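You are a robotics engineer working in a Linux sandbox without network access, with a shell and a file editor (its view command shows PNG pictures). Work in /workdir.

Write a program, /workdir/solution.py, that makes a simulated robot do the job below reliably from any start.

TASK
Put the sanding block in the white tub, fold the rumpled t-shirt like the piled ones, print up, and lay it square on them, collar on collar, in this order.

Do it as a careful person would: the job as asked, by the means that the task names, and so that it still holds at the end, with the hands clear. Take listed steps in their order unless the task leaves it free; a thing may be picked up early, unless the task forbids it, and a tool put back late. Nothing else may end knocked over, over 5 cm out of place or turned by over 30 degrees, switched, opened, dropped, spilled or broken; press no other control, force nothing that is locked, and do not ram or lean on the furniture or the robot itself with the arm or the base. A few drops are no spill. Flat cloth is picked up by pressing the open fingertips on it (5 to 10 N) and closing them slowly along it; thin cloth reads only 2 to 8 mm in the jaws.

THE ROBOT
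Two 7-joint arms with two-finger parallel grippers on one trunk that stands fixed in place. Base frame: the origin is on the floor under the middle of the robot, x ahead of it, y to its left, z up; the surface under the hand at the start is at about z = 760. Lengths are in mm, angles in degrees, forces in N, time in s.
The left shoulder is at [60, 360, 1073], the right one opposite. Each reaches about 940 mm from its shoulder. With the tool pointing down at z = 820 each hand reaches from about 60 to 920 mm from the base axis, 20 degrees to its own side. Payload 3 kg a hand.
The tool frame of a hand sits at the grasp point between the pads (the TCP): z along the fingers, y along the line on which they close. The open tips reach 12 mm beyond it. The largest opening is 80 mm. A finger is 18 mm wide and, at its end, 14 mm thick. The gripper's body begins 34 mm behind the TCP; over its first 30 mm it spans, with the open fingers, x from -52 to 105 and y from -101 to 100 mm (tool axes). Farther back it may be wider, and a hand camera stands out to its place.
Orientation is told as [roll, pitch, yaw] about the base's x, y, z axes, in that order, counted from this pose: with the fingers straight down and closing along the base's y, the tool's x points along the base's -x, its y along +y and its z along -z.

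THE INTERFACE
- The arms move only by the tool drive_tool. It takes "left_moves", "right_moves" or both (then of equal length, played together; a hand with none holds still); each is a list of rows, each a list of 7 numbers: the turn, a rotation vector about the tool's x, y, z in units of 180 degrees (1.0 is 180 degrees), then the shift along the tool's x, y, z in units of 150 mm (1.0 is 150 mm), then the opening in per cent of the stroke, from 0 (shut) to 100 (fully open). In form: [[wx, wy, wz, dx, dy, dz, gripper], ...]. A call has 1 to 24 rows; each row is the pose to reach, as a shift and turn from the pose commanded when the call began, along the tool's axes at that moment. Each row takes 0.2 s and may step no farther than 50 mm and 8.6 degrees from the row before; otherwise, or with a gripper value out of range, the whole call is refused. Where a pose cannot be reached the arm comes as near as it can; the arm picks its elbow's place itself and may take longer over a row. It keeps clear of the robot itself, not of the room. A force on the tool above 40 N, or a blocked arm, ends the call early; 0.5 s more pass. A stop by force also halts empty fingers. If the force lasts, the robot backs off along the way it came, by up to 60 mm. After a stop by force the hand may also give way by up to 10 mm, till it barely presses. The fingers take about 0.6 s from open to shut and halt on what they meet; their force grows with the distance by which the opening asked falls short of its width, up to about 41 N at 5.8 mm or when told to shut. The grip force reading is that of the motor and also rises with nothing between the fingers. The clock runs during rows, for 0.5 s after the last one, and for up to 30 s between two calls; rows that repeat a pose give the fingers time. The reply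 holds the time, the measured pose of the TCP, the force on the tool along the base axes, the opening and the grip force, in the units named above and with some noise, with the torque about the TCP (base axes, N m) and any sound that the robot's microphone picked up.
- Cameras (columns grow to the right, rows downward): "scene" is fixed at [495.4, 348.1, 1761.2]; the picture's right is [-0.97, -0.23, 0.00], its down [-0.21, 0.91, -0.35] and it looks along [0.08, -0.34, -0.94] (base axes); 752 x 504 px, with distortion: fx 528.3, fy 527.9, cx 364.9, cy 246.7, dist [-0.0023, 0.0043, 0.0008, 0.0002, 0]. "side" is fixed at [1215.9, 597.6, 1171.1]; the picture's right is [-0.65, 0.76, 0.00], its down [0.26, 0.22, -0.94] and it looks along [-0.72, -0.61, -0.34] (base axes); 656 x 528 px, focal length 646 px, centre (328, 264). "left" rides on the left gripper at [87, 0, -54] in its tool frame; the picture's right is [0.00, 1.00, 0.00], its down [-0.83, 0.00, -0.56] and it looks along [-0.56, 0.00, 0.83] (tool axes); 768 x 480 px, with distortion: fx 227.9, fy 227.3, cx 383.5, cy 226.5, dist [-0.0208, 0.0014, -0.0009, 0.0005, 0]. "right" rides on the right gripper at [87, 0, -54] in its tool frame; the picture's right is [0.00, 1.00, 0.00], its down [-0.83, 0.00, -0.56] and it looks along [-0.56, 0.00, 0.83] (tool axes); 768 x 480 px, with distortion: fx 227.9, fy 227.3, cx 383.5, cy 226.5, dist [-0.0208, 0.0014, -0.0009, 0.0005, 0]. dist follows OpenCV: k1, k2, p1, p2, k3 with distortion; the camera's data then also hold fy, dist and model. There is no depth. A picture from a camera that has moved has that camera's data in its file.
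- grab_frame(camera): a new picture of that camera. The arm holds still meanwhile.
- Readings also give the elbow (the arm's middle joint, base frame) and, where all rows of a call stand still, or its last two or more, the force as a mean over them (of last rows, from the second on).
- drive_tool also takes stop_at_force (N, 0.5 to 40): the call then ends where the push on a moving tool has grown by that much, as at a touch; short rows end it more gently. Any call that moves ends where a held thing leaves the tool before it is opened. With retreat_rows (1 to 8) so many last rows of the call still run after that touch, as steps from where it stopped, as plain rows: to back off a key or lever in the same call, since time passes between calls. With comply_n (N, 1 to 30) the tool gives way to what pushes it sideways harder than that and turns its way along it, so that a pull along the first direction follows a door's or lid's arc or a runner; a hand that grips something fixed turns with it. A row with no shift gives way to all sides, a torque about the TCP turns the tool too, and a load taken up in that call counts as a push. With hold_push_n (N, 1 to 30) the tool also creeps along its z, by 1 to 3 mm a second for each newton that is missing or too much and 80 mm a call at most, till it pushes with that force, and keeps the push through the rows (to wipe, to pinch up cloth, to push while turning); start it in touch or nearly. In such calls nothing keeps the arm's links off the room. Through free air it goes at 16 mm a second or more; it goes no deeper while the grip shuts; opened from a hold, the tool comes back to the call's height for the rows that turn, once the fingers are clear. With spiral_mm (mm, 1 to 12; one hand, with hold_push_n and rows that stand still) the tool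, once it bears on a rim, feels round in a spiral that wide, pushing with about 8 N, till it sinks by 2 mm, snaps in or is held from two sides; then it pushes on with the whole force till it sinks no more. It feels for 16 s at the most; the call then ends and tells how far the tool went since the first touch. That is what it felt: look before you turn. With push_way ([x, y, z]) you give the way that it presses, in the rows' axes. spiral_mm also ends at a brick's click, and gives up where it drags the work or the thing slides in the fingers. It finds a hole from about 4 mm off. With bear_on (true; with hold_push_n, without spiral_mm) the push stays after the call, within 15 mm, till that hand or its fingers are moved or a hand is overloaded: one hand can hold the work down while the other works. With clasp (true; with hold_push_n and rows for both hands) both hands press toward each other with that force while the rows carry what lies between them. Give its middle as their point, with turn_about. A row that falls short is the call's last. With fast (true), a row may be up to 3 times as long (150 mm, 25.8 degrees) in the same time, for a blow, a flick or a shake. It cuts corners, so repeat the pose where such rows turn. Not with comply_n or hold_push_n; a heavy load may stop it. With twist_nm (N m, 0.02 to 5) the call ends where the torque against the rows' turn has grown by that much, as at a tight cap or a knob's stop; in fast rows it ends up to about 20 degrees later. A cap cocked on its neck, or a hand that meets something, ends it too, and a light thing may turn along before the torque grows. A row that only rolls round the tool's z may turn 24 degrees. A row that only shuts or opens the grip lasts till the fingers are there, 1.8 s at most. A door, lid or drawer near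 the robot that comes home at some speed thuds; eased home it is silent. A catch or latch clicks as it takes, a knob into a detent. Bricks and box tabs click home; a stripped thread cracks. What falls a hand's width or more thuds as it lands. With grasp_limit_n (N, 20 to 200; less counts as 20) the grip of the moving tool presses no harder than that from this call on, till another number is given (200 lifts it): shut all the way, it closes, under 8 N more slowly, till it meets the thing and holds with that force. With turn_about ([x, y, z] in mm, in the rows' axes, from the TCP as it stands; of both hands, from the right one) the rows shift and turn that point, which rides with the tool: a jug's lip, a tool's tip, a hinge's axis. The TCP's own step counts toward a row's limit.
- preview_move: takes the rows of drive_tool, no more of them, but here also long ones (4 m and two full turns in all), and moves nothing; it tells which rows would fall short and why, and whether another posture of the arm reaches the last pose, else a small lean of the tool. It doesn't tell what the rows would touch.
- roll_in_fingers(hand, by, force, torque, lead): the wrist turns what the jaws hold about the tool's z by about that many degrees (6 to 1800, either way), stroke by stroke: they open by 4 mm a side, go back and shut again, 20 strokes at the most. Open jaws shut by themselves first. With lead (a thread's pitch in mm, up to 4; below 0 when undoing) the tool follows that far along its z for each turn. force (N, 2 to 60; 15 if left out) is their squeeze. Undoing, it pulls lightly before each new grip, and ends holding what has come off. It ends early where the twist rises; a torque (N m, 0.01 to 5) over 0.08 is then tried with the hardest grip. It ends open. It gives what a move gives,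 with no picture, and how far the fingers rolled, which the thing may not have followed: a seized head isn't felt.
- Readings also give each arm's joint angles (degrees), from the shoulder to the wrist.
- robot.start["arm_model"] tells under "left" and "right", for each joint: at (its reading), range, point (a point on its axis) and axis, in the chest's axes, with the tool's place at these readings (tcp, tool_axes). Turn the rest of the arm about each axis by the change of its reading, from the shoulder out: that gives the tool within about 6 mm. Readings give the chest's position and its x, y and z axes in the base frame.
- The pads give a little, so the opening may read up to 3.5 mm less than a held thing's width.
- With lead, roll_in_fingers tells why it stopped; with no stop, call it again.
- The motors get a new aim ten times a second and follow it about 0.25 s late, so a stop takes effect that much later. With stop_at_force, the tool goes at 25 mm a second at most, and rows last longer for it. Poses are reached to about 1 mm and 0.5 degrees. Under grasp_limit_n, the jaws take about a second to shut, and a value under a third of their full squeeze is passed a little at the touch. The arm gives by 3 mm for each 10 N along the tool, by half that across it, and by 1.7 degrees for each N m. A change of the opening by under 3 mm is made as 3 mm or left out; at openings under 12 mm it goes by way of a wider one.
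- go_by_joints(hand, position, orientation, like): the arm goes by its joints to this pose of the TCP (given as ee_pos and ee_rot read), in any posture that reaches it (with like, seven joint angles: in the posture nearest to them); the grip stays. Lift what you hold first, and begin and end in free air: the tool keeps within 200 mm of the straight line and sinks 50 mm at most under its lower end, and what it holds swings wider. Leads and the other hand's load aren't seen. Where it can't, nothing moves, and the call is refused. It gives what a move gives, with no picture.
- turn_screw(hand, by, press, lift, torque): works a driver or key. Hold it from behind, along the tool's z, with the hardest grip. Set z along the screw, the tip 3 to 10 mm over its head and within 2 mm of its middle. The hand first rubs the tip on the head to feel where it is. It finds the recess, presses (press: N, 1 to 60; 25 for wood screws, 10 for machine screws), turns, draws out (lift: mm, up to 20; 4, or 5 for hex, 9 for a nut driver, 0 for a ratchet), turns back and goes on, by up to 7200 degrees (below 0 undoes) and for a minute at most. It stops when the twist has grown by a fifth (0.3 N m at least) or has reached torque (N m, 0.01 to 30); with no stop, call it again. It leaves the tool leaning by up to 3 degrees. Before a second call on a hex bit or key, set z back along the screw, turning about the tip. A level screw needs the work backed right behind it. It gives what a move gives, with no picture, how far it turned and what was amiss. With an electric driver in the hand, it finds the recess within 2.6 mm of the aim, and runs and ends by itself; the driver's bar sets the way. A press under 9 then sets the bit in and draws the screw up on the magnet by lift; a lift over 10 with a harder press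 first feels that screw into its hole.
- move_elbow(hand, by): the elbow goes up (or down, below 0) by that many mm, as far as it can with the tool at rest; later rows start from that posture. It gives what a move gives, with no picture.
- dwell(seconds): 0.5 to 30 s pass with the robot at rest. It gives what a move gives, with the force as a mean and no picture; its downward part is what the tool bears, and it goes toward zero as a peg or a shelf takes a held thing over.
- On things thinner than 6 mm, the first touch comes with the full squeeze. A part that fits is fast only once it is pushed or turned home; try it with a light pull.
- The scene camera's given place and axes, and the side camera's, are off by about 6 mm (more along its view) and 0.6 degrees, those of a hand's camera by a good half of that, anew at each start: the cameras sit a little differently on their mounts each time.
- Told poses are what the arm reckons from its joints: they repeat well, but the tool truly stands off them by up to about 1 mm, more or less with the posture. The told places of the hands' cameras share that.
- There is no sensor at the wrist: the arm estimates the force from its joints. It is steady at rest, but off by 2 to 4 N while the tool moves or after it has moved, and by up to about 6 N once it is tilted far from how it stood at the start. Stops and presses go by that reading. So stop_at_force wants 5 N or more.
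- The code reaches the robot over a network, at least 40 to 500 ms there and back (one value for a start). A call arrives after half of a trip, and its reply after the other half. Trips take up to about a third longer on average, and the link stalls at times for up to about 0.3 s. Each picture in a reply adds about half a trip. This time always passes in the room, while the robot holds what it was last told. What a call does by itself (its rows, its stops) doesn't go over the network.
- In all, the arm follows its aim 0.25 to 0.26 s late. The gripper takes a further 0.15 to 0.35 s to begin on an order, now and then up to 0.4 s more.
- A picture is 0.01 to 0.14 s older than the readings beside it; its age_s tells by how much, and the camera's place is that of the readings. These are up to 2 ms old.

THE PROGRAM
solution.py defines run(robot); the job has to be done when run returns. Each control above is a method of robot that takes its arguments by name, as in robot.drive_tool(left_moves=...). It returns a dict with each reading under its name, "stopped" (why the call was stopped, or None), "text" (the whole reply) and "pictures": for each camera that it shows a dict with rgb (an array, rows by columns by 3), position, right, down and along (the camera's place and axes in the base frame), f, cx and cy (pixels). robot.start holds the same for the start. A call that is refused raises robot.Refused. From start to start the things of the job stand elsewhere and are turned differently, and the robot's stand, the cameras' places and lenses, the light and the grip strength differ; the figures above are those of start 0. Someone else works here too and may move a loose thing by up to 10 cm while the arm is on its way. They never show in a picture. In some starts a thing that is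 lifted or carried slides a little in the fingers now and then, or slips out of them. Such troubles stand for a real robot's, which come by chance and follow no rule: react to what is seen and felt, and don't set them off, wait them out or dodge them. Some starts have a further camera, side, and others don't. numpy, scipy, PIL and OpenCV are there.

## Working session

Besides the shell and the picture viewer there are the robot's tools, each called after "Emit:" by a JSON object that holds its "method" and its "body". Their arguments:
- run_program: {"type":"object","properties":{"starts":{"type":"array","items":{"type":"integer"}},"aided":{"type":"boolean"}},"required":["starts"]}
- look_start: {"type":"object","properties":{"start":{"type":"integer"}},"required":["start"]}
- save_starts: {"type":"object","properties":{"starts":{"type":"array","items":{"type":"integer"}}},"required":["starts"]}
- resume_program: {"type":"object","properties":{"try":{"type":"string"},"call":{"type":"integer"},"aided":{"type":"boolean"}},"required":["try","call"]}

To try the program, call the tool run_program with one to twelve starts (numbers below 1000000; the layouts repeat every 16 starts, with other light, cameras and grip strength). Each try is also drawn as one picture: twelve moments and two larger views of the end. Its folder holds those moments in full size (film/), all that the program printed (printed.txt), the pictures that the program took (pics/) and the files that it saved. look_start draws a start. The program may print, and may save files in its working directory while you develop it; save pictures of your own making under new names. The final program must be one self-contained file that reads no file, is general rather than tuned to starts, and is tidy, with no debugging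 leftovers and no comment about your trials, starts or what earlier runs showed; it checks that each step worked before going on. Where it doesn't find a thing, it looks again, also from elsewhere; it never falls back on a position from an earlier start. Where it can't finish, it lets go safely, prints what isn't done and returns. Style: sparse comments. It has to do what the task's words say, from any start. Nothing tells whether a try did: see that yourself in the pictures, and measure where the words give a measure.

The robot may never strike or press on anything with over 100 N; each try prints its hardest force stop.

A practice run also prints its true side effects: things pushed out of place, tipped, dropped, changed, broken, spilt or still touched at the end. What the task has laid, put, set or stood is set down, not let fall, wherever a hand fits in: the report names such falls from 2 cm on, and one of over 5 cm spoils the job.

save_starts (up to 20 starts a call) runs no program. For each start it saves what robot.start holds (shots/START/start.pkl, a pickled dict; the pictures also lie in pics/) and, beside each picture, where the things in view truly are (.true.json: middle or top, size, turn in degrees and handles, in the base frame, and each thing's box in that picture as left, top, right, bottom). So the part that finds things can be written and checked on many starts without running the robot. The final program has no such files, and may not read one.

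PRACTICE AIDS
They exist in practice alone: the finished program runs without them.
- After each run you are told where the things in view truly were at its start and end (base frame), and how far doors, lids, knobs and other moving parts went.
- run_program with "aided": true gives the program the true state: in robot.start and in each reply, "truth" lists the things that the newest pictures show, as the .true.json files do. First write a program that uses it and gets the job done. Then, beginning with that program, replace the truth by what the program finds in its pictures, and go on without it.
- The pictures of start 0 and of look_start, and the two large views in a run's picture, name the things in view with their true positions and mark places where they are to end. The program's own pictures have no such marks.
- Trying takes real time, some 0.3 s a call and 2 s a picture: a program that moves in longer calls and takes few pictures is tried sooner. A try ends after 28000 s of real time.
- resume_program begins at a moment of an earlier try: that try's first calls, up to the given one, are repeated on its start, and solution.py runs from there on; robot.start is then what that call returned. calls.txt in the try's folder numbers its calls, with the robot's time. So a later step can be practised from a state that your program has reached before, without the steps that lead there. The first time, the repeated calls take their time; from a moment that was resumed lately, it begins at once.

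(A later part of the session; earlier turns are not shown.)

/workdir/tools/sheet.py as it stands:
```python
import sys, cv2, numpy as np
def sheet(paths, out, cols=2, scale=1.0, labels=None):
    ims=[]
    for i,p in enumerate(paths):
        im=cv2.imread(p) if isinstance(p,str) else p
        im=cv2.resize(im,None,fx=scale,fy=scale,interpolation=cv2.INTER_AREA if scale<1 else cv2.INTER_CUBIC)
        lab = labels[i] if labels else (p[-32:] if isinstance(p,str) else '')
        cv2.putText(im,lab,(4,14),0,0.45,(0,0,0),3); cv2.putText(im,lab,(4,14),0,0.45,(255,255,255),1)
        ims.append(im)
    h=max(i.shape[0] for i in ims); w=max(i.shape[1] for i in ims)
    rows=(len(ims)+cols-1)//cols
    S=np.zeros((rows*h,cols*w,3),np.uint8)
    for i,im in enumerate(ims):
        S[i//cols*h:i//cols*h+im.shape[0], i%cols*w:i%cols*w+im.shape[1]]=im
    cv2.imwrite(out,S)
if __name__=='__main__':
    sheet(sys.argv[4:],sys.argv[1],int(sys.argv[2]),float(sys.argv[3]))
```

Emit:
{"method": "run_program", "body": {"starts": [200,201,202,203,204,205,206,207,208,209,210,211]}}

```text
start 200: the program ran to its end; ended at 290 s after 151 calls; force stops 0; side effects: none; picture: runs/058_start200/film.png
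truly, at the start (base frame, mm): sanding block middle [476.0, -308.0, 774.0], turned -125.0 degrees; shirt tub top [654.0, 299.0, 764.0], turned -90.0 degrees; yellow t-shirt middle [415.0, 12.0, 792.0], its own corners (two of the hem, then the upper outer ends) [[345.0, -25.0, 761.0], [407.0, 12.0, 761.0], [501.0, -58.0, 761.0], [333.0, 59.0, 761.0]], the middle of its top edge [500.0, 26.0, 765.0], 20% lying open; drying box door middle [751.0, -176.0, 887.0], turned to 0.0 degrees (shut 0.0, open 110.0); drying box knob middle [744.0, -354.0, 840.0], turned to -35.0 degrees (shut -35.0, open 35.0); folded yellow t-shirt middle [361.0, 336.0, 800.0], turned -89.0 degrees; drying box plug middle [670.0, -548.0, 920.0], turned 180.0 degrees; white tub middle [654.0, 299.0, 800.0], turned -90.0 degrees; folded yellow t-shirt middle [361.0, 328.0, 779.0], turned -92.0 degrees; shirt pile board middle [360.0, 331.0, 764.0], turned -90.0 degrees; drying box cord middle [721.0, -490.0, 791.0]; drying box fan middle [1011.0, -165.0, 895.0], turned to 0.0 degrees (shut 0.0, open 360.0)
truly, at the end (base frame, mm): sanding block middle [678.0, 299.0, 778.0], turned 0.0 degrees; shirt tub top [654.0, 299.0, 764.0], turned -90.0 degrees; yellow t-shirt middle [347.0, 333.0, 822.0], its own corners (two of the hem, then the upper outer ends) [[433.0, 407.0, 814.0], [406.0, 277.0, 817.0], [386.0, 311.0, 821.0], [377.0, 380.0, 816.0]], the middle of its top edge [481.0, 338.0, 810.0], 32% lying open; folded yellow t-shirt middle [361.0, 336.0, 800.0], turned -89.0 degrees; folded yellow t-shirt middle [361.0, 328.0, 779.0], turned -92.0 degrees; shirt pile board middle [360.0, 331.0, 764.0], turned -90.0 degrees; drying box plug middle [670.0, -548.0, 920.0], turned 180.0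 degrees; white tub middle [654.0, 299.0, 800.0], turned -90.0 degrees
truly, parts that move: drying box door turns from 0 (shut) to 110 (open) degrees: 0 at the start, 0 to 0 on the way, 0 at the end; drying box knob turns from -35 (shut) to 35 (open) degrees: -35 at the start, -35 to -35 on the way, -35 at the end; drying box fan turns from 0 (shut) to 360 (open) degrees: 0 at the start, 0 to 0 on the way, 0 at the end; press screw turns from 0 (shut) to 1620 (open) degrees: 0 at the start, 0 to 0 on the way, 0 at the end; kitchen scale tare button slides from 0 (shut) to 2 (open) mm: -0 at the start, -0 to -0 on the way, -0 at the end; press ram slides from 0 (shut) to 36 (open) mm: 0 at the start, 0 to 0 on the way, 0 at the end; press plate slides from 0 (shut) to 14 (open) mm: -0 at the start, -0 to -0 on the way, -0 at the end
Done: the block is in the tub and the t-shirt lies folded on the pile.

start 201: the program ran to its end; ended at 307 s after 161 calls; force stops 1, the hardest at 40 N; side effects: none; picture: runs/058_start201/film.png
truly, at the start (base frame, mm): sanding block middle [620.0, -261.0, 774.0], turned -91.0 degrees; shirt tub top [758.0, 199.0, 764.0], turned -89.0 degrees; yellow t-shirt middle [433.0, -14.0, 792.0], its own corners (two of the hem, then the upper outer ends) [[354.0, -15.0, 761.0], [427.0, -10.0, 761.0], [479.0, -114.0, 761.0], [382.0, 65.0, 761.0]], the middle of its top edge [516.0, -39.0, 765.0], 20% lying open; folded yellow t-shirt middle [473.0, 224.0, 800.0], turned -88.0 degrees; folded yellow t-shirt middle [473.0, 216.0, 779.0], turned -90.0 degrees; shirt pile board middle [472.0, 219.0, 764.0], turned -89.0 degrees; white tub middle [758.0, 199.0, 800.0], turned -89.0 degrees; drying box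 door middle [851.0, -276.0, 887.0], turned to 0.0 degrees (shut 0.0, open 110.0); paint cup middle [770.0, 400.0, 790.0], turned -90.0 degrees; drying box plug middle [770.0, -648.0, 920.0], turned -180.0 degrees; drying box knob middle [844.0, -454.0, 840.0], turned to -35.0 degrees (shut -35.0, open 35.0)
truly, at the end (base frame, mm): sanding block middle [790.0, 205.0, 778.0], turned 3.0 degrees; shirt tub top [758.0, 199.0, 764.0], turned -89.0 degrees; yellow t-shirt middle [477.0, 221.0, 822.0], its own corners (two of the hem, then the upper outer ends) [[559.0, 276.0, 816.0], [552.0, 172.0, 816.0], [493.0, 166.0, 824.0], [493.0, 265.0, 826.0]], the middle of its top edge [597.0, 209.0, 799.0], 30% lying open; folded yellow t-shirt middle [476.0, 227.0, 800.0], turned -90.0 degrees; folded yellow t-shirt middle [477.0, 211.0, 779.0], turned -93.0 degrees; shirt pile board middle [472.0, 219.0, 764.0], turned -89.0 degrees; white tub middle [758.0, 199.0, 800.0], turned -89.0 degrees
truly, parts that move: drying box door turns from 0 (shut) to 110 (open) degrees: 0 at the start, 0 to 0 on the way, 0 at the end; drying box knob turns from -35 (shut) to 35 (open) degrees: -35 at the start, -35 to -35 on the way, -35 at the end; press screw turns from 0 (shut) to 1620 (open) degrees: 0 at the start, 0 to 0 on the way, 0 at the end; kitchen scale tare button slides from 0 (shut) to 2 (open) mm: -0 at the start, -0 to -0 on the way, -0 at the end; press ram slides from 0 (shut) to 36 (open) mm: 0 at the start, 0 to 0 on the way, 0 at the end; press plate slides from 0 (shut) to 14 (open) mm: -0 at the start, -0 to -0 on the way, -0 at the end; drying box fan turns from 0 (shut) to 360 (open) degrees: 0 at the start, 0 to 0 on the way, 0 at the end
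block: a move was stopped: stopped in row 1 (right hand): the force on the tool changed by as much as was asked; the commanded pose now lies on the row's line, as far along as the tool got
block: a move was stopped: stopped in row 4 (left hand): the held thing left the tool; the commanded pose is now the measured one
Done: the block is in the tub and the t-shirt lies folded on the pile.

start 202: the program ran to its end; ended at 297 s after 142 calls; force stops 0; side effects: none; picture: runs/058_start202/film.png
truly, at the start (base frame, mm): sanding block middle [478.0, -173.0, 774.0], turned -7.0 degrees; shirt tub top [647.0, 288.0, 764.0], turned -90.0 degrees; yellow t-shirt middle [367.0, -4.0, 792.0], its own corners (two of the hem, then the upper outer ends) [[290.0, 17.0, 761.0], [362.0, 2.0, 761.0], [382.0, -114.0, 761.0], [340.0, 86.0, 761.0]], the middle of its top edge [439.0, -52.0, 765.0], 21% lying open; folded yellow t-shirt middle [373.0, 357.0, 800.0], turned -90.0 degrees; drying box door middle [751.0, -176.0, 887.0], turned to 0.0 degrees (shut 0.0, open 110.0); folded yellow t-shirt middle [372.0, 348.0, 779.0], turned -92.0 degrees; white tub middle [647.0, 288.0, 800.0], turned -90.0 degrees; shirt pile board middle [372.0, 352.0, 764.0], turned -91.0 degrees; drying box knob middle [744.0, -354.0, 840.0], turned to -35.0 degrees (shut -35.0, open 35.0); paint cup middle [670.0, 500.0, 790.0], turned -90.0 degrees; drying box plug middle [670.0, -548.0, 920.0], turned 180.0 degrees; bead jar lid middle [820.0, 510.0, 847.0], turned -90.0 degrees; glue bowl middle [670.0, 615.0, 780.0], turned -90.0 degrees
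truly, at the end (base frame, mm): sanding block middle [675.0, 294.0, 778.0], turned 1.0 degrees; shirt tub top [647.0, 288.0, 764.0], turned -90.0 degrees; yellow t-shirt middle [372.0, 356.0, 822.0], its own corners (two of the hem, then the upper outer ends) [[460.0, 428.0, 815.0], [457.0, 321.0, 821.0], [387.0, 294.0, 821.0], [412.0, 418.0, 822.0]], the middle of its top edge [491.0, 352.0, 809.0], 30% lying open; folded yellow t-shirt middle [373.0, 357.0, 800.0], turned -90.0 degrees; folded yellow t-shirt middle [372.0, 348.0, 779.0], turned -92.0 degrees; shirt pile board middle [372.0, 352.0, 764.0], turned -91.0 degrees; white tub middle [647.0, 288.0, 800.0], turned -90.0 degrees; drying box plug middle [670.0, -548.0, 920.0], turned 180.0 degrees
truly, parts that move: drying box door turns from 0 (shut) to 110 (open) degrees: 0 at the start, 0 to 0 on the way, 0 at the end; drying box knob turns from -35 (shut) to 35 (open) degrees: -35 at the start, -35 to -35 on the way, -35 at the end; press screw turns from 0 (shut) to 1620 (open) degrees: 0 at the start, 0 to 0 on the way, 0 at the end; kitchen scale tare button slides from 0 (shut) to 2 (open) mm: -0 at the start, -0 to -0 on the way, -0 at the end; press ram slides from 0 (shut) to 36 (open) mm: 0 at the start, 0 to 0 on the way, 0 at the end; press plate slides from 0 (shut) to 14 (open) mm: -0 at the start, -0 to -0 on the way, -0 at the end
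Done: the block is in the tub and the t-shirt lies folded on the pile.

start 203: the program ran to its end; ended at 393 s after 182 calls; force stops 0; side effects: none; picture: runs/058_start203/film.png
truly, at the start (base frame, mm): sanding block middle [571.0, -339.0, 774.0], turned -101.0 degrees; shirt tub top [745.0, 205.0, 764.0], turned -90.0 degrees; yellow t-shirt middle [420.0, -117.0, 792.0], its own corners (two of the hem, then the upper outer ends) [[340.0, -117.0, 761.0], [413.0, -113.0, 761.0], [463.0, -218.0, 761.0], [369.0, -37.0, 761.0]], the middle of its top edge [502.0, -144.0, 765.0], 20% lying open; folded yellow t-shirt middle [464.0, 281.0, 800.0], turned -91.0 degrees; folded yellow t-shirt middle [463.0, 271.0, 779.0], turned -93.0 degrees; shirt pile board middle [462.0, 276.0, 764.0], turned -92.0 degrees; white tub middle [745.0, 205.0, 800.0], turned -90.0 degrees; drying box plug middle [770.0, -648.0, 920.0], turned 180.0 degrees; drying box door middle [851.0, -276.0, 887.0], turned to 0.0 degrees (shut 0.0, open 110.0); drying box knob middle [844.0, -454.0, 840.0], turned to -35.0 degrees (shut -35.0, open 35.0); paint cup middle [770.0, 400.0, 790.0], turned -90.0 degrees; drying box cord middle [821.0, -590.0, 791.0]
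truly, at the end (base frame, mm): sanding block middle [770.0, 210.0, 778.0], turned -1.0 degrees; shirt tub top [745.0, 205.0, 764.0], turned -90.0 degrees; yellow t-shirt middle [458.0, 281.0, 822.0], its own corners (two of the hem, then the upper outer ends) [[551.0, 320.0, 819.0], [533.0, 210.0, 813.0], [476.0, 226.0, 822.0], [473.0, 350.0, 824.0]], the middle of its top edge [578.0, 265.0, 811.0], 29% lying open; folded yellow t-shirt middle [464.0, 281.0, 800.0], turned -91.0 degrees; folded yellow t-shirt middle [463.0, 271.0, 779.0], turned -93.0 degrees; shirt pile board middle [462.0, 276.0, 764.0], turned -92.0 degrees; white tub middle [745.0, 205.0, 800.0], turned -90.0 degrees
truly, parts that move: drying box door turns from 0 (shut) to 110 (open) degrees: 0 at the start, 0 to 0 on the way, 0 at the end; drying box knob turns from -35 (shut) to 35 (open) degrees: -35 at the start, -35 to -35 on the way, -35 at the end; press screw turns from 0 (shut) to 1620 (open) degrees: 0 at the start, 0 to 0 on the way, 0 at the end; press ram slides from 0 (shut) to 36 (open) mm: 0 at the start, 0 to 0 on the way, 0 at the end; press plate slides from 0 (shut) to 14 (open) mm: -0 at the start, -0 to -0 on the way, -0 at the end; drying box fan turns from 0 (shut) to 360 (open) degrees: 0 at the start, 0 to 0 on the way, 0 at the end
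block: a move was stopped: stopped in row 4 (left hand): the held thing left the tool; the commanded pose is now the measured one
block: a move was stopped: stopped in row 4 (left hand): the held thing left the tool; the commanded pose is now the measured one
Done: the block is in the tub and the t-shirt lies folded on the pile.

start 204: the program ran to its end; ended at 277 s after 136 calls; force stops 0; side effects: none; picture: runs/058_start204/film.png
truly, at the start (base frame, mm): sanding block middle [651.0, -205.0, 774.0], turned -5.0 degrees; shirt tub top [853.0, 301.0, 764.0], turned -91.0 degrees; yellow t-shirt middle [544.0, 43.0, 792.0], its own corners (two of the hem, then the upper outer ends) [[465.0, 36.0, 761.0], [537.0, 47.0, 761.0], [597.0, -53.0, 761.0], [486.0, 118.0, 761.0]], the middle of its top edge [628.0, 24.0, 765.0], 20% lying open; folded yellow t-shirt middle [563.0, 344.0, 800.0], turned -88.0 degrees; folded yellow t-shirt middle [562.0, 337.0, 779.0], turned -90.0 degrees; shirt pile board middle [562.0, 339.0, 764.0], turned -89.0 degrees; white tub middle [853.0, 301.0, 800.0], turned -91.0 degrees
truly, at the end (base frame, mm): sanding block middle [881.0, 303.0, 778.0], turned 1.0 degrees; shirt tub top [853.0, 301.0, 764.0], turned -91.0 degrees; yellow t-shirt middle [554.0, 329.0, 821.0], its own corners (two of the hem, then the upper outer ends) [[638.0, 408.0, 817.0], [611.0, 291.0, 818.0], [586.0, 239.0, 821.0], [603.0, 308.0, 818.0]], the middle of its top edge [685.0, 328.0, 804.0], 32% lying open; folded yellow t-shirt middle [563.0, 344.0, 800.0], turned -88.0 degrees; folded yellow t-shirt middle [562.0, 337.0, 779.0], turned -90.0 degrees; shirt pile board middle [562.0, 339.0, 764.0], turned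 -89.0 degrees; white tub middle [853.0, 301.0, 800.0], turned -91.0 degrees
truly, parts that move: drying box door turns from 0 (shut) to 110 (open) degrees: 0 at the start, 0 to 0 on the way, 0 at the end; drying box knob turns from -35 (shut) to 35 (open) degrees: -35 at the start, -35 to -35 on the way, -35 at the end; press screw turns from 0 (shut) to 1620 (open) degrees: 0 at the start, 0 to 0 on the way, 0 at the end; press ram slides from 0 (shut) to 36 (open) mm: 0 at the start, 0 to 0 on the way, 0 at the end; press plate slides from 0 (shut) to 14 (open) mm: -0 at the start, -0 to -0 on the way, -0 at the end; drying box fan turns from 0 (shut) to 360 (open) degrees: 0 at the start, 0 to 0 on the way, 0 at the end
Done: the block is in the tub and the t-shirt lies folded on the pile.

start 205: the program ran to its end; ended at 276 s after 141 calls; force stops 0; side effects: none; picture: runs/058_start205/film.png
truly, at the start (base frame, mm): sanding block middle [696.0, -160.0, 774.0], turned 127.0 degrees; shirt tub top [845.0, 305.0, 764.0], turned -90.0 degrees; yellow t-shirt middle [543.0, 49.0, 792.0], its own corners (two of the hem, then the upper outer ends) [[469.0, 21.0, 761.0], [536.0, 50.0, 761.0], [619.0, -31.0, 761.0], [468.0, 106.0, 761.0]], the middle of its top edge [630.0, 51.0, 765.0], 20% lying open; folded yellow t-shirt middle [567.0, 382.0, 800.0], turned -87.0 degrees; folded yellow t-shirt middle [568.0, 375.0, 779.0], turned -89.0 degrees; shirt pile board middle [566.0, 377.0, 764.0], turned -88.0 degrees; drying box door middle [951.0, -176.0, 887.0], turned to 0.0 degrees (shut 0.0, open 110.0); drying box plug middle [870.0, -548.0, 920.0], turned 180.0 degrees; white tub middle [845.0, 305.0, 800.0], turned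 -90.0 degrees; drying box knob middle [944.0, -354.0, 840.0], turned to -35.0 degrees (shut -35.0, open 35.0)
truly, at the end (base frame, mm): sanding block middle [871.0, 308.0, 778.0], turned -179.0 degrees; shirt tub top [845.0, 305.0, 764.0], turned -90.0 degrees; yellow t-shirt middle [563.0, 386.0, 823.0], its own corners (two of the hem, then the upper outer ends) [[655.0, 417.0, 815.0], [625.0, 323.0, 815.0], [578.0, 345.0, 831.0], [607.0, 451.0, 824.0]], the middle of its top edge [688.0, 393.0, 800.0], 29% lying open; folded yellow t-shirt middle [567.0, 382.0, 800.0], turned -87.0 degrees; folded yellow t-shirt middle [568.0, 375.0, 779.0], turned -89.0 degrees; shirt pile board middle [566.0, 377.0, 764.0], turned -88.0 degrees; white tub middle [845.0, 305.0, 800.0], turned -90.0 degrees
truly, parts that move: drying box door turns from 0 (shut) to 110 (open) degrees: 0 at the start, 0 to 0 on the way, 0 at the end; drying box knob turns from -35 (shut) to 35 (open) degrees: -35 at the start, -35 to -35 on the way, -35 at the end; press screw turns from 0 (shut) to 1620 (open) degrees: 0 at the start, 0 to 0 on the way, 0 at the end; press ram slides from 0 (shut) to 36 (open) mm: 0 at the start, 0 to 0 on the way, 0 at the end; press plate slides from 0 (shut) to 14 (open) mm: -0 at the start, -0 to -0 on the way, -0 at the end; drying box fan turns from 0 (shut) to 360 (open) degrees: 0 at the start, 0 to 0 on the way, 0 at the end
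Done: the block is in the tub and the t-shirt lies folded on the pile.

start 206: the program ran to its end; ended at 634 s after 304 calls; force stops 0; side effects: none; picture: runs/058_start206/film.png
truly, at the start (base frame, mm): sanding block middle [706.0, -256.0, 774.0], turned 170.0 degrees; shirt tub top [845.0, 298.0, 764.0], turned -88.0 degrees; yellow t-shirt middle [565.0, -24.0, 792.0], its own corners (two of the hem, then the upper outer ends) [[491.0, -54.0, 761.0], [557.0, -23.0, 761.0], [643.0, -102.0, 761.0], [489.0, 31.0, 761.0]], the middle of its top edge [651.0, -19.0, 765.0], 21% lying open; folded yellow t-shirt middle [568.0, 312.0, 800.0], turned -90.0 degrees; folded yellow t-shirt middle [567.0, 303.0, 779.0], turned -92.0 degrees; shirt pile board middle [566.0, 307.0, 764.0], turned -91.0 degrees; drying box door middle [951.0, -176.0, 887.0], turned to 0.0 degrees (shut 0.0, open 110.0); white tub middle [845.0, 298.0, 800.0], turned -88.0 degrees; drying box knob middle [944.0, -354.0, 840.0], turned to -35.0 degrees (shut -35.0, open 35.0); paint cup middle [870.0, 500.0, 790.0], turned -90.0 degrees; drying box plug middle [870.0, -548.0, 920.0], turned 180.0 degrees
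truly, at the end (base frame, mm): sanding block middle [871.0, 293.0, 778.0], turned -178.0 degrees; shirt tub top [845.0, 298.0, 764.0], turned -88.0 degrees; yellow t-shirt middle [558.0, 303.0, 823.0], its own corners (two of the hem, then the upper outer ends) [[599.0, 360.0, 812.0], [610.0, 243.0, 814.0], [605.0, 296.0, 818.0], [643.0, 341.0, 826.0]], the middle of its top edge [694.0, 304.0, 798.0], 31% lying open; folded yellow t-shirt middle [568.0, 312.0, 800.0], turned -90.0 degrees; folded yellow t-shirt middle [567.0, 303.0, 779.0], turned -92.0 degrees; shirt pile board middle [566.0, 307.0, 764.0], turned -91.0 degrees; white tub middle [845.0, 298.0, 800.0], turned -88.0 degrees
truly, parts that move: drying box door turns from 0 (shut) to 110 (open) degrees: 0 at the start, 0 to 0 on the way, 0 at the end; drying box knob turns from -35 (shut) to 35 (open) degrees: -35 at the start, -35 to -35 on the way, -35 at the end; kitchen scale tare button slides from 0 (shut) to 2 (open) mm: -0 at the start, -0 to -0 on the way, -0 at the end; press plate slides from 0 (shut) to 14 (open) mm: -0 at the start, -0 to -0 on the way, -0 at the end; press screw turns from 0 (shut) to 1620 (open) degrees: 0 at the start, 0 to 0 on the way, 0 at the end; drying box fan turns from 0 (shut) to 360 (open) degrees: 0 at the start, 0 to 0 on the way, 0 at the end
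shirt: a side did not fold straight
Done: the block is in the tub and the t-shirt lies folded on the pile.

start 207: the program ran to its end; ended at 270 s after 143 calls; force stops 0; side effects: none; picture: runs/058_start207/film.png
truly, at the start (base frame, mm): sanding block middle [493.0, -201.0, 774.0], turned -29.0 degrees; shirt tub top [646.0, 295.0, 764.0], turned -87.0 degrees; yellow t-shirt middle [332.0, 82.0, 792.0], its own corners (two of the hem, then the upper outer ends) [[258.0, 54.0, 761.0], [325.0, 83.0, 761.0], [409.0, 2.0, 761.0], [257.0, 139.0, 761.0]], the middle of its top edge [419.0, 85.0, 765.0], 21% lying open; white tub middle [646.0, 295.0, 800.0], turned -87.0 degrees; paint cup middle [670.0, 500.0, 790.0], turned -90.0 degrees; drying box door middle [751.0, -176.0, 887.0], turned to 0.0 degrees (shut 0.0, open 110.0); bead jar lid middle [820.0, 510.0, 847.0], turned -90.0 degrees; folded yellow t-shirt middle [364.0, 362.0, 800.0], turned -91.0 degrees; folded yellow t-shirt middle [362.0, 352.0, 779.0], turned -93.0 degrees; shirt pile board middle [362.0, 357.0, 764.0], turned -92.0 degrees; bead jar middle [820.0, 510.0, 805.0], turned -90.0 degrees; press screw middle [970.0, 219.0, 963.0], turned to 0.0 degrees (shut 0.0, open 1620.0); glue bowl middle [670.0, 615.0, 780.0], turned -90.0 degrees; drying box knob middle [744.0, -354.0, 840.0], turned to -35.0 degrees (shut -35.0, open 35.0); kitchen scale tare button middle [909.0, 425.0, 779.0], slid to -0.0 (shut 0.0, open 2.0); press ram middle [970.0, 200.0, 861.0], slid to 0.0 (shut 0.0, open 36.0)
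truly, at the end (base frame, mm): sanding block middle [666.0, 294.0, 778.0], turned 2.0 degrees; shirt tub top [646.0, 295.0, 764.0], turned -87.0 degrees; yellow t-shirt middle [341.0, 358.0, 822.0], its own corners (two of the hem, then the upper outer ends) [[432.0, 381.0, 815.0], [404.0, 296.0, 817.0], [358.0, 345.0, 819.0], [398.0, 369.0, 825.0]], the middle of its top edge [466.0, 365.0, 812.0], 31% lying open; folded yellow t-shirt middle [364.0, 362.0, 800.0], turned -91.0 degrees; folded yellow t-shirt middle [362.0, 352.0, 779.0], turned -93.0 degrees; shirt pile board middle [362.0, 357.0, 764.0], turned -92.0 degrees; drying box plug middle [670.0, -548.0, 920.0], turned 180.0 degrees; white tub middle [646.0, 295.0, 800.0], turned -87.0 degrees
truly, parts that move: drying box door turns from 0 (shut) to 110 (open) degrees: 0 at the start, 0 to 0 on the way, 0 at the end; press screw turns from 0 (shut) to 1620 (open) degrees: 0 at the start, 0 to 0 on the way, 0 at the end; drying box knob turns from -35 (shut) to 35 (open) degrees: -35 at the start, -35 to -35 on the way, -35 at the end; kitchen scale tare button slides from 0 (shut) to 2 (open) mm: -0 at the start, -0 to -0 on the way, -0 at the end; press ram slides from 0 (shut) to 36 (open) mm: 0 at the start, 0 to 0 on the way, 0 at the end; press plate slides from 0 (shut) to 14 (open) mm: -0 at the start, -0 to -0 on the way, -0 at the end
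Done: the block is in the tub and the t-shirt lies folded on the pile.

start 208: the program ran to its end; ended at 313 s after 152 calls; force stops 0; side effects: none; picture: runs/058_start208/film.png
truly, at the start (base frame, mm): sanding block middle [602.0, -239.0, 774.0], turned -116.0 degrees; shirt tub top [816.0, 253.0, 764.0], turned -90.0 degrees; yellow t-shirt middle [502.0, 30.0, 792.0], its own corners (two of the hem, then the upper outer ends) [[423.0, 34.0, 761.0], [496.0, 34.0, 761.0], [540.0, -74.0, 761.0], [456.0, 112.0, 761.0]], the middle of its top edge [583.0, -2.0, 765.0], 20% lying open; folded yellow t-shirt middle [519.0, 337.0, 800.0], turned -92.0 degrees; folded yellow t-shirt middle [518.0, 326.0, 779.0], turned -94.0 degrees; drying box door middle [901.0, -226.0, 887.0], turned to 0.0 degrees (shut 0.0, open 110.0); shirt pile board middle [518.0, 332.0, 764.0], turned -93.0 degrees; drying box knob middle [894.0, -404.0, 840.0], turned to -35.0 degrees (shut -35.0, open 35.0); white tub middle [816.0, 253.0, 800.0], turned -90.0 degrees; drying box plug middle [820.0, -598.0, 920.0], turned 180.0 degrees; drying box cord middle [871.0, -540.0, 791.0]; paint cup middle [820.0, 450.0, 790.0], turned -90.0 degrees
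truly, at the end (base frame, mm): sanding block middle [845.0, 251.0, 778.0], turned 179.0 degrees; shirt tub top [816.0, 253.0, 764.0], turned -90.0 degrees; yellow t-shirt middle [502.0, 330.0, 823.0], its own corners (two of the hem, then the upper outer ends) [[557.0, 349.0, 826.0], [545.0, 273.0, 815.0], [546.0, 264.0, 814.0], [530.0, 414.0, 813.0]], the middle of its top edge [636.0, 349.0, 811.0], 32% lying open; folded yellow t-shirt middle [519.0, 337.0, 800.0], turned -92.0 degrees; folded yellow t-shirt middle [518.0, 326.0, 779.0], turned -94.0 degrees; shirt pile board middle [518.0, 332.0, 764.0], turned -93.0 degrees; white tub middle [816.0, 253.0, 800.0], turned -90.0 degrees
truly, parts that move: drying box door turns from 0 (shut) to 110 (open) degrees: 0 at the start, 0 to 0 on the way, 0 at the end; drying box knob turns from -35 (shut) to 35 (open) degrees: -35 at the start, -35 to -35 on the way, -35 at the end; press screw turns from 0 (shut) to 1620 (open) degrees: 0 at the start, 0 to 0 on the way, 0 at the end; kitchen scale tare button slides from 0 (shut) to 2 (open) mm: -0 at the start, -0 to -0 on the way, -0 at the end; press ram slides from 0 (shut) to 36 (open) mm: 0 at the start, 0 to 0 on the way, 0 at the end; press plate slides from 0 (shut) to 14 (open) mm: -0 at the start, -0 to -0 on the way, -0 at the end; drying box fan turns from 0 (shut) to 360 (open) degrees: 0 at the start, 0 to 0 on the way, 0 at the end
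Done: the block is in the tub and the t-shirt lies folded on the pile.

start 209: the program ran to its end; ended at 283 s after 147 calls; force stops 0; side effects: none; picture: runs/058_start209/film.png
truly, at the start (base frame, mm): sanding block middle [600.0, -246.0, 774.0], turned 151.0 degrees; shirt tub top [741.0, 289.0, 764.0], turned -89.0 degrees; yellow t-shirt middle [514.0, -12.0, 792.0], its own corners (two of the hem, then the upper outer ends) [[436.0, -5.0, 761.0], [508.0, -8.0, 761.0], [548.0, -118.0, 761.0], [472.0, 72.0, 761.0]], the middle of its top edge [594.0, -47.0, 765.0], 21% lying open; folded yellow t-shirt middle [466.0, 380.0, 800.0], turned -90.0 degrees; folded yellow t-shirt middle [465.0, 371.0, 779.0], turned -92.0 degrees; shirt pile board middle [465.0, 375.0, 764.0], turned -91.0 degrees; white tub middle [741.0, 289.0, 800.0], turned -89.0 degrees; drying box door middle [851.0, -176.0, 887.0], turned to 0.0 degrees (shut 0.0, open 110.0)
truly, at the end (base frame, mm): sanding block middle [758.0, 288.0, 778.0], turned 1.0 degrees; shirt tub top [741.0, 289.0, 764.0], turned -89.0 degrees; yellow t-shirt middle [454.0, 374.0, 823.0], its own corners (two of the hem, then the upper outer ends) [[552.0, 415.0, 820.0], [534.0, 338.0, 816.0], [474.0, 308.0, 823.0], [461.0, 383.0, 819.0]], the middle of its top edge [575.0, 381.0, 812.0], 29% lying open; folded yellow t-shirt middle [466.0, 380.0, 800.0], turned -90.0 degrees; folded yellow t-shirt middle [465.0, 371.0, 779.0], turned -92.0 degrees; shirt pile board middle [465.0, 375.0, 764.0], turned -91.0 degrees; white tub middle [741.0, 289.0, 800.0], turned -89.0 degrees
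truly, parts that move: drying box door turns from 0 (shut) to 110 (open) degrees: 0 at the start, 0 to 0 on the way, 0 at the end; drying box knob turns from -35 (shut) to 35 (open) degrees: -35 at the start, -35 to -35 on the way, -35 at the end; press screw turns from 0 (shut) to 1620 (open) degrees: 0 at the start, 0 to 0 on the way, 0 at the end; press ram slides from 0 (shut) to 36 (open) mm: 0 at the start, 0 to 0 on the way, 0 at the end; press plate slides from 0 (shut) to 14 (open) mm: -0 at the start, -0 to -0 on the way, -0 at the end; kitchen scale tare button slides from 0 (shut) to 2 (open) mm: -0 at the start, -0 to -0 on the way, -0 at the end; drying box fan turns from 0 (shut) to 360 (open) degrees: 0 at the start, 0 to 0 on the way, 0 at the end
Done: the block is in the tub and the t-shirt lies folded on the pile.

start 210: the program ran to its end; ended at 304 s after 146 calls; force stops 0; side effects: none; picture: runs/058_start210/film.png
truly, at the start (base frame, mm): sanding block middle [482.0, -246.0, 774.0], turned -100.0 degrees; shirt tub top [663.0, 292.0, 764.0], turned -92.0 degrees; yellow t-shirt middle [377.0, 70.0, 792.0], its own corners (two of the hem, then the upper outer ends) [[298.0, 68.0, 761.0], [371.0, 74.0, 761.0], [423.0, -30.0, 761.0], [325.0, 149.0, 761.0]], the middle of its top edge [460.0, 45.0, 765.0], 21% lying open; drying box door middle [751.0, -176.0, 887.0], turned to 0.0 degrees (shut 0.0, open 110.0); drying box knob middle [744.0, -354.0, 840.0], turned to -35.0 degrees (shut -35.0, open 35.0); drying box plug middle [670.0, -548.0, 920.0], turned 180.0 degrees; folded yellow t-shirt middle [369.0, 390.0, 800.0], turned -89.0 degrees; white tub middle [663.0, 292.0, 800.0], turned -92.0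 degrees; folded yellow t-shirt middle [369.0, 382.0, 779.0], turned -92.0 degrees; drying box cord middle [721.0, -490.0, 791.0]; shirt pile board middle [368.0, 385.0, 764.0], turned -91.0 degrees
truly, at the end (base frame, mm): sanding block middle [684.0, 289.0, 778.0], turned -1.0 degrees; shirt tub top [663.0, 292.0, 764.0], turned -92.0 degrees; yellow t-shirt middle [356.0, 385.0, 823.0], its own corners (two of the hem, then the upper outer ends) [[429.0, 443.0, 820.0], [434.0, 333.0, 817.0], [368.0, 333.0, 823.0], [396.0, 479.0, 828.0]], the middle of its top edge [481.0, 380.0, 812.0], 31% lying open; folded yellow t-shirt middle [370.0, 390.0, 800.0], turned -89.0 degrees; folded yellow t-shirt middle [369.0, 382.0, 779.0], turned -92.0 degrees; shirt pile board middle [368.0, 385.0, 764.0], turned -91.0 degrees; drying box plug middle [670.0, -548.0, 920.0], turned 180.0 degrees; white tub middle [663.0, 292.0, 800.0], turned -92.0 degrees
truly, parts that move: drying box door turns from 0 (shut) to 110 (open) degrees: 0 at the start, 0 to 0 on the way, 0 at the end; drying box knob turns from -35 (shut) to 35 (open) degrees: -35 at the start, -35 to -35 on the way, -35 at the end; press screw turns from 0 (shut) to 1620 (open) degrees: 0 at the start, 0 to 0 on the way, 0 at the end; kitchen scale tare button slides from 0 (shut) to 2 (open) mm: -0 at the start, -0 to -0 on the way, -0 at the end; press plate slides from 0 (shut) to 14 (open) mm: -0 at the start, -0 to -0 on the way, -0 at the end; press ram slides from 0 (shut) to 36 (open) mm: 0 at the start, 0 to 0 on the way, 0 at the end
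Done: the block is in the tub and the t-shirt lies folded on the pile.

start 211: the program ran to its end; ended at 1548 s after 764 calls; force stops 0; side effects: none; picture: runs/058_start211/film.png
truly, at the start (base frame, mm): sanding block middle [608.0, -287.0, 774.0], turned -28.0 degrees; shirt tub top [745.0, 255.0, 764.0], turned -90.0 degrees; yellow t-shirt middle [471.0, 6.0, 792.0], its own corners (two of the hem, then the upper outer ends) [[398.0, -26.0, 761.0], [463.0, 7.0, 761.0], [551.0, -70.0, 761.0], [392.0, 59.0, 761.0]], the middle of its top edge [557.0, 14.0, 765.0], 20% lying open; white tub middle [745.0, 255.0, 800.0], turned -90.0 degrees; folded yellow t-shirt middle [467.0, 303.0, 800.0], turned -87.0 degrees; drying box door middle [851.0, -226.0, 887.0], turned to 0.0 degrees (shut 0.0, open 110.0); folded yellow t-shirt middle [467.0, 296.0, 779.0], turned -90.0 degrees; shirt pile board middle [466.0, 298.0, 764.0], turned -88.0 degrees; paint cup middle [770.0, 450.0, 790.0], turned -90.0 degrees; drying box knob middle [844.0, -404.0, 840.0], turned to -35.0 degrees (shut -35.0, open 35.0); drying box plug middle [770.0, -598.0, 920.0], turned 180.0 degrees; bead jar lid middle [920.0, 460.0, 847.0], turned -90.0 degrees
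truly, at the end (base frame, mm): sanding block middle [770.0, 251.0, 778.0], turned 2.0 degrees; shirt tub top [745.0, 255.0, 764.0], turned -90.0 degrees; yellow t-shirt middle [450.0, 293.0, 822.0], its own corners (two of the hem, then the upper outer ends) [[501.0, 360.0, 812.0], [486.0, 213.0, 819.0], [504.0, 284.0, 812.0], [501.0, 367.0, 812.0]], the middle of its top edge [582.0, 284.0, 812.0], 33% lying open; folded yellow t-shirt middle [467.0, 303.0, 800.0], turned -87.0 degrees; folded yellow t-shirt middle [467.0, 296.0, 779.0], turned -90.0 degrees; shirt pile board middle [466.0, 298.0, 764.0], turned -88.0 degrees; white tub middle [745.0, 255.0, 800.0], turned -90.0 degrees
truly, parts that move: drying box door turns from 0 (shut) to 110 (open) degrees: 0 at the start, 0 to 0 on the way, 0 at the end; drying box knob turns from -35 (shut) to 35 (open) degrees: -35 at the start, -35 to -35 on the way, -35 at the end; press plate slides from 0 (shut) to 14 (open) mm: -0 at the start, -0 to -0 on the way, -0 at the end; press screw turns from 0 (shut) to 1620 (open) degrees: 0 at the start, 0 to 0 on the way, 0 at the end; drying box fan turns from 0 (shut) to 360 (open) degrees: 0 at the start, 0 to 0 on the way, 0 at the end
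shirt: a move was stopped: a hand fell short of its goal
shirt: the folded shirt is out of shape
spreading: a move was stopped: stopped in row 11 (left hand): the held thing left the tool; the commanded pose is now the measured one
Done: the block is in the tub and the t-shirt lies folded on the pile.
```

```bash
cd /workdir; cat tools/fin.py; ls runs/058_start200 runs/058_start200/film; ls runs/058_start200/pics | tail -8; cat tools/score.py
```

```text
# usage: fin.py RUN starts : packet, and the pile after stacking with the true pile (green) and true shirt corners (red)
exec(open('/workdir/tools/u.py').read()); exec(open('/workdir/tools/kin.py').read())
os.path.exists("/workdir/view/a.png") and os.remove("/workdir/view/a.png")
R=[]
for run in sys.argv[1].split(','):
  for d in runs(int(run)):
    st=startno(d)
    if len(sys.argv)>2 and str(st) not in sys.argv[2].split(','): continue
    fs=[f for f in sorted(glob.glob(d+'/pics/*_left.png')) if loadpic(f)['position'][2]>1090]
    pic=loadpic(fs[-1]); x,y,yaw=LAY[st%16][2]
    c=Canvas(pic,x-160,x+160,y-140,y+140,z=830,k=1.3,grid=0)
    c.poly(rectangle(np.array([x,y],float),yaw,189,229),(0,160,0))
    if os.path.exists(d+'/log.pkl'):
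        T=[t for n,kw,r in loadlog(d) for t in r.get('truth',[]) if t['name']=='yellow t-shirt']
        if T: c.dot(np.array(T[-1]['corners'])[:,:2]); c.dot(np.array(T[-1]['own_corners']+[T[-1]['neck']])[:,:2],(255,0,0))
    cv2.putText(c.im,'%s/%d'%(run,st),(5,15),0,.5,(0,0,255),1); R.append(c.im)
per=min(4,len(R)) if len(R)!=6 else 3
while len(R)%per: R.append(R[0]*0)
cv2.imwrite('/workdir/view/a.png',np.vstack([np.hstack(R[i:i+per]) for i in range(0,len(R),per)]))
runs/058_start200:
calls.txt
film
film.png
pics
printed.txt
solution.py

runs/058_start200/film:
00_0s.png
01_20s.png
02_38s.png
03_60s.png
04_77s.png
05_99s.png
06_125s.png
07_151s.png
08_178s.png
09_215s.png
10_254s.png
11_290s.png
156_left.json
156_left.png
157_right.json
157_right.png
181_left.json
181_left.png
184_left.json
184_left.png
# usage: score.py RUN[,RUN] : the true end state in the true pile's frame (a along toward the collar, b to the left)
exec(open('/workdir/tools/u.py').read())
for run in sys.argv[1].split(','):
  for d in runs(int(run)):
    if not os.path.exists(d+'/log.pkl'): continue
    L=loadlog(d); T=[t for n,kw,r in L for t in r.get('truth',[]) if t['name']=='yellow t-shirt']
    if not T: continue
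    x,y,yaw=LAY[startno(d)%16][2]; u=way(yaw+90); t=T[-1]
    f=lambda P:str([[int((p[:2]-[x,y])@u),int((p[:2]-[x,y])@across(u)),int(p[2])] for p in np.array(P)]).replace(' ','')
    print(d[-12:].strip('/s'),'box',f(t['corners']),'own',f(t['own_corners']),'neck',f([t['neck']]),'top',t['top_z'])
if len(sys.argv)>2: print(t)
```

View /workdir/runs/058_start200/film.png

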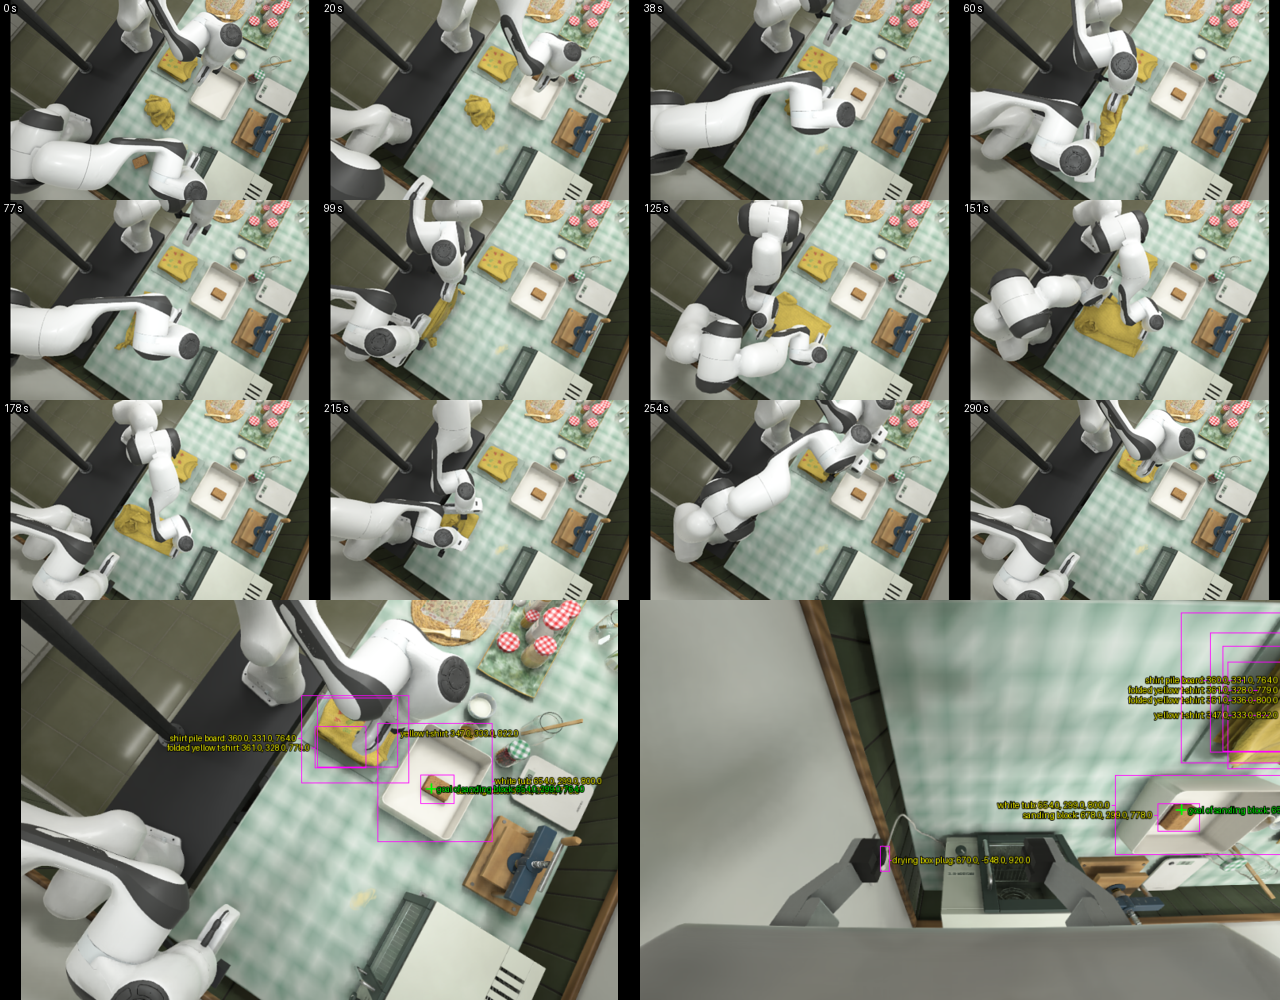

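```bash
cd /workdir; python3 tools/fin.py 58; cat runs/058_start200/printed.txt; cat tools/u.py | head -60
```

```text
Done: the block is in the tub and the t-shirt lies folded on the pile.
import json, sys, glob, os, re, time
sys.path.insert(0,'/workdir/tools')
from sheet import sheet
for _f in sorted(glob.glob('/workdir/src/[a-y]_*.py')): exec(compile(open(_f).read(),_f,'exec'))
def loadpic(p):
    d=json.load(open(p[:-4]+'.json'))
    for k in ('position','right','down','along','dist'):
        if k in d: d[k]=np.array(d[k],float)
    d['rgb']=cv2.imread(p)[:,:,::-1].copy()
    return d
def hand_of(pic):
    C=np.array([[0,1,0],[-.8266,0,-.5628],[-.5628,0,.8266]])
    R=np.array([pic['right'],pic['down'],pic['along']]).T@C
    p=pic['position']-R@[87,0,-54]
    turn=Rotation.from_matrix(R@DOWN); up=turn.apply([0,0,1.])
    lean=across(unit(up[:2]))*np.degrees(np.arccos(np.clip(up[2],-1,1)))
    rest=Rotation.from_rotvec([*lean,0],degrees=True).inv()*turn
    return np.array([*p,angle_of(rest.apply([1.,0,0])),*lean,80])
def loadview(p,opening=80,tint=None):
    pic=loadpic(p); return View(pic,hand_of(pic),opening,tint)
def ortho(pic,x0,x1,y0,y1,z=765,s=1.0,grid=50):
    v=View.__new__(View); v.picture=pic; v.eye=pic['position']
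    X,Y=np.meshgrid(np.arange(x1,x0,-1/s),np.arange(y1,y0,-1/s),indexing='ij')
    uv=v.project(np.stack([X,Y,np.full_like(X,z)],-1)).clip(-1e4,1e4).astype(np.float32)
    im=cv2.remap(pic['rgb'][:,:,::-1].copy(),uv[...,0],uv[...,1],cv2.INTER_CUBIC)
    if grid:
        for x in range(int(np.ceil(x0/grid))*grid,int(x1),grid):
            r=int((x1-x)*s); cv2.putText(im,str(x),(0,r+4),0,0.33,(255,0,0),1)
            for y in range(int(np.ceil(y0/grid))*grid,int(y1),grid):
                cv2.drawMarker(im,(int((y1-y)*s),r),(255,0,0),0,3)
        for y in range(int(np.ceil(y0/grid/2))*grid*2,int(y1),grid*2):
            cv2.putText(im,str(y),(int((y1-y)*s)-14,im.shape[0]-4),0,0.33,(255,0,0),1)
    return im
class Canvas:
    def __init__(s,pic,x0,x1,y0,y1,z=765,k=1.0,grid=50):
        s.im=ortho(pic,x0,x1,y0,y1,z,k,grid); s.x1,s.y1,s.k=x1,y1,k
    def px(s,p):
        p=np.reshape(p,(-1,2)); return np.round(np.stack([(s.y1-p[:,1])*s.k,(s.x1-p[:,0])*s.k],-1)).astype(np.int32)
    def poly(s,p,c=(0,0,255),closed=True): cv2.polylines(s.im,[s.px(p)],closed,c,1)
    def dot(s,p,c=(0,0,255)):
        for q in s.px(p): cv2.circle(s.im,tuple(map(int,q)),3,c,-1)
# layout: door, tub(x,y,yaw), pile(x,y,yaw), block(x,y,yaw), sleeve A, sleeve B
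LAY={0:((901,-226),(816,253,-90),(519,337,-92),(602,-239,-116),(540,-74),(456,112)),
1:((851,-176),(741,289,-89),(466,380,-90),(600,-246,151),(548,-118),(472,72)),
2:((751,-176),(663,292,-92),(369,390,-89),(482,-246,-100),(423,-30),(325,149)),
3:((851,-226),(745,255,-90),(467,303,-87),(608,-287,-28),(551,-70),(392,59)),
4:((901,-226),(795,255,-90),(515,327,-85),(609,-259,-31),(557,-52),(418,98)),
5:((751,-276),(650,198,-88),(369,226,-87),(478,-350,-111),(429,-116),(265,5)),
6:((751,-276),(660,198,-87),(369,170,-87),(525,-351,147),(390,-235),(289,-58)),
7:((851,-176),(745,305,-90),(469,358,-89),(592,-284,146),(535,-56),(412,107)),
8:((751,-176),(654,299,-90),(361,336,-89),(476,-308,-125),(501,-58),(333,59)),
9:((851,-276),(758,199,-89),(473,224,-88),(620,-261,-91),(479,-114),(382,65)),
10:((751,-176),(647,288,-90),(373,357,-90),(478,-173,-7),(382,-114),(340,86)),
11:((851,-276),(745,205,-90),(464,281,-91),(571,-339,-101),(463,-218),(369,-37)),
12:((951,-176),(853,301,-91),(563,344,-88),(651,-205,-5),(597,-53),(486,118)),
13:((951,-176),(845,305,-90),(567,382,-87),(696,-160,127),(619,-31),(468,106)),
14:((951,-176),(845,298,-88),(568,312,-90),(706,-256,170),(643,-102),(489,31)),
15:((751,-176),(646,295,-87),(364,362,-91),(493,-201,-29),(409,2),(257,139))}
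def startno(d): return int(d.split('start')[-1])
def runs(n): return sorted(glob.glob('/workdir/runs/%03d_*'%n),key=startno)
```

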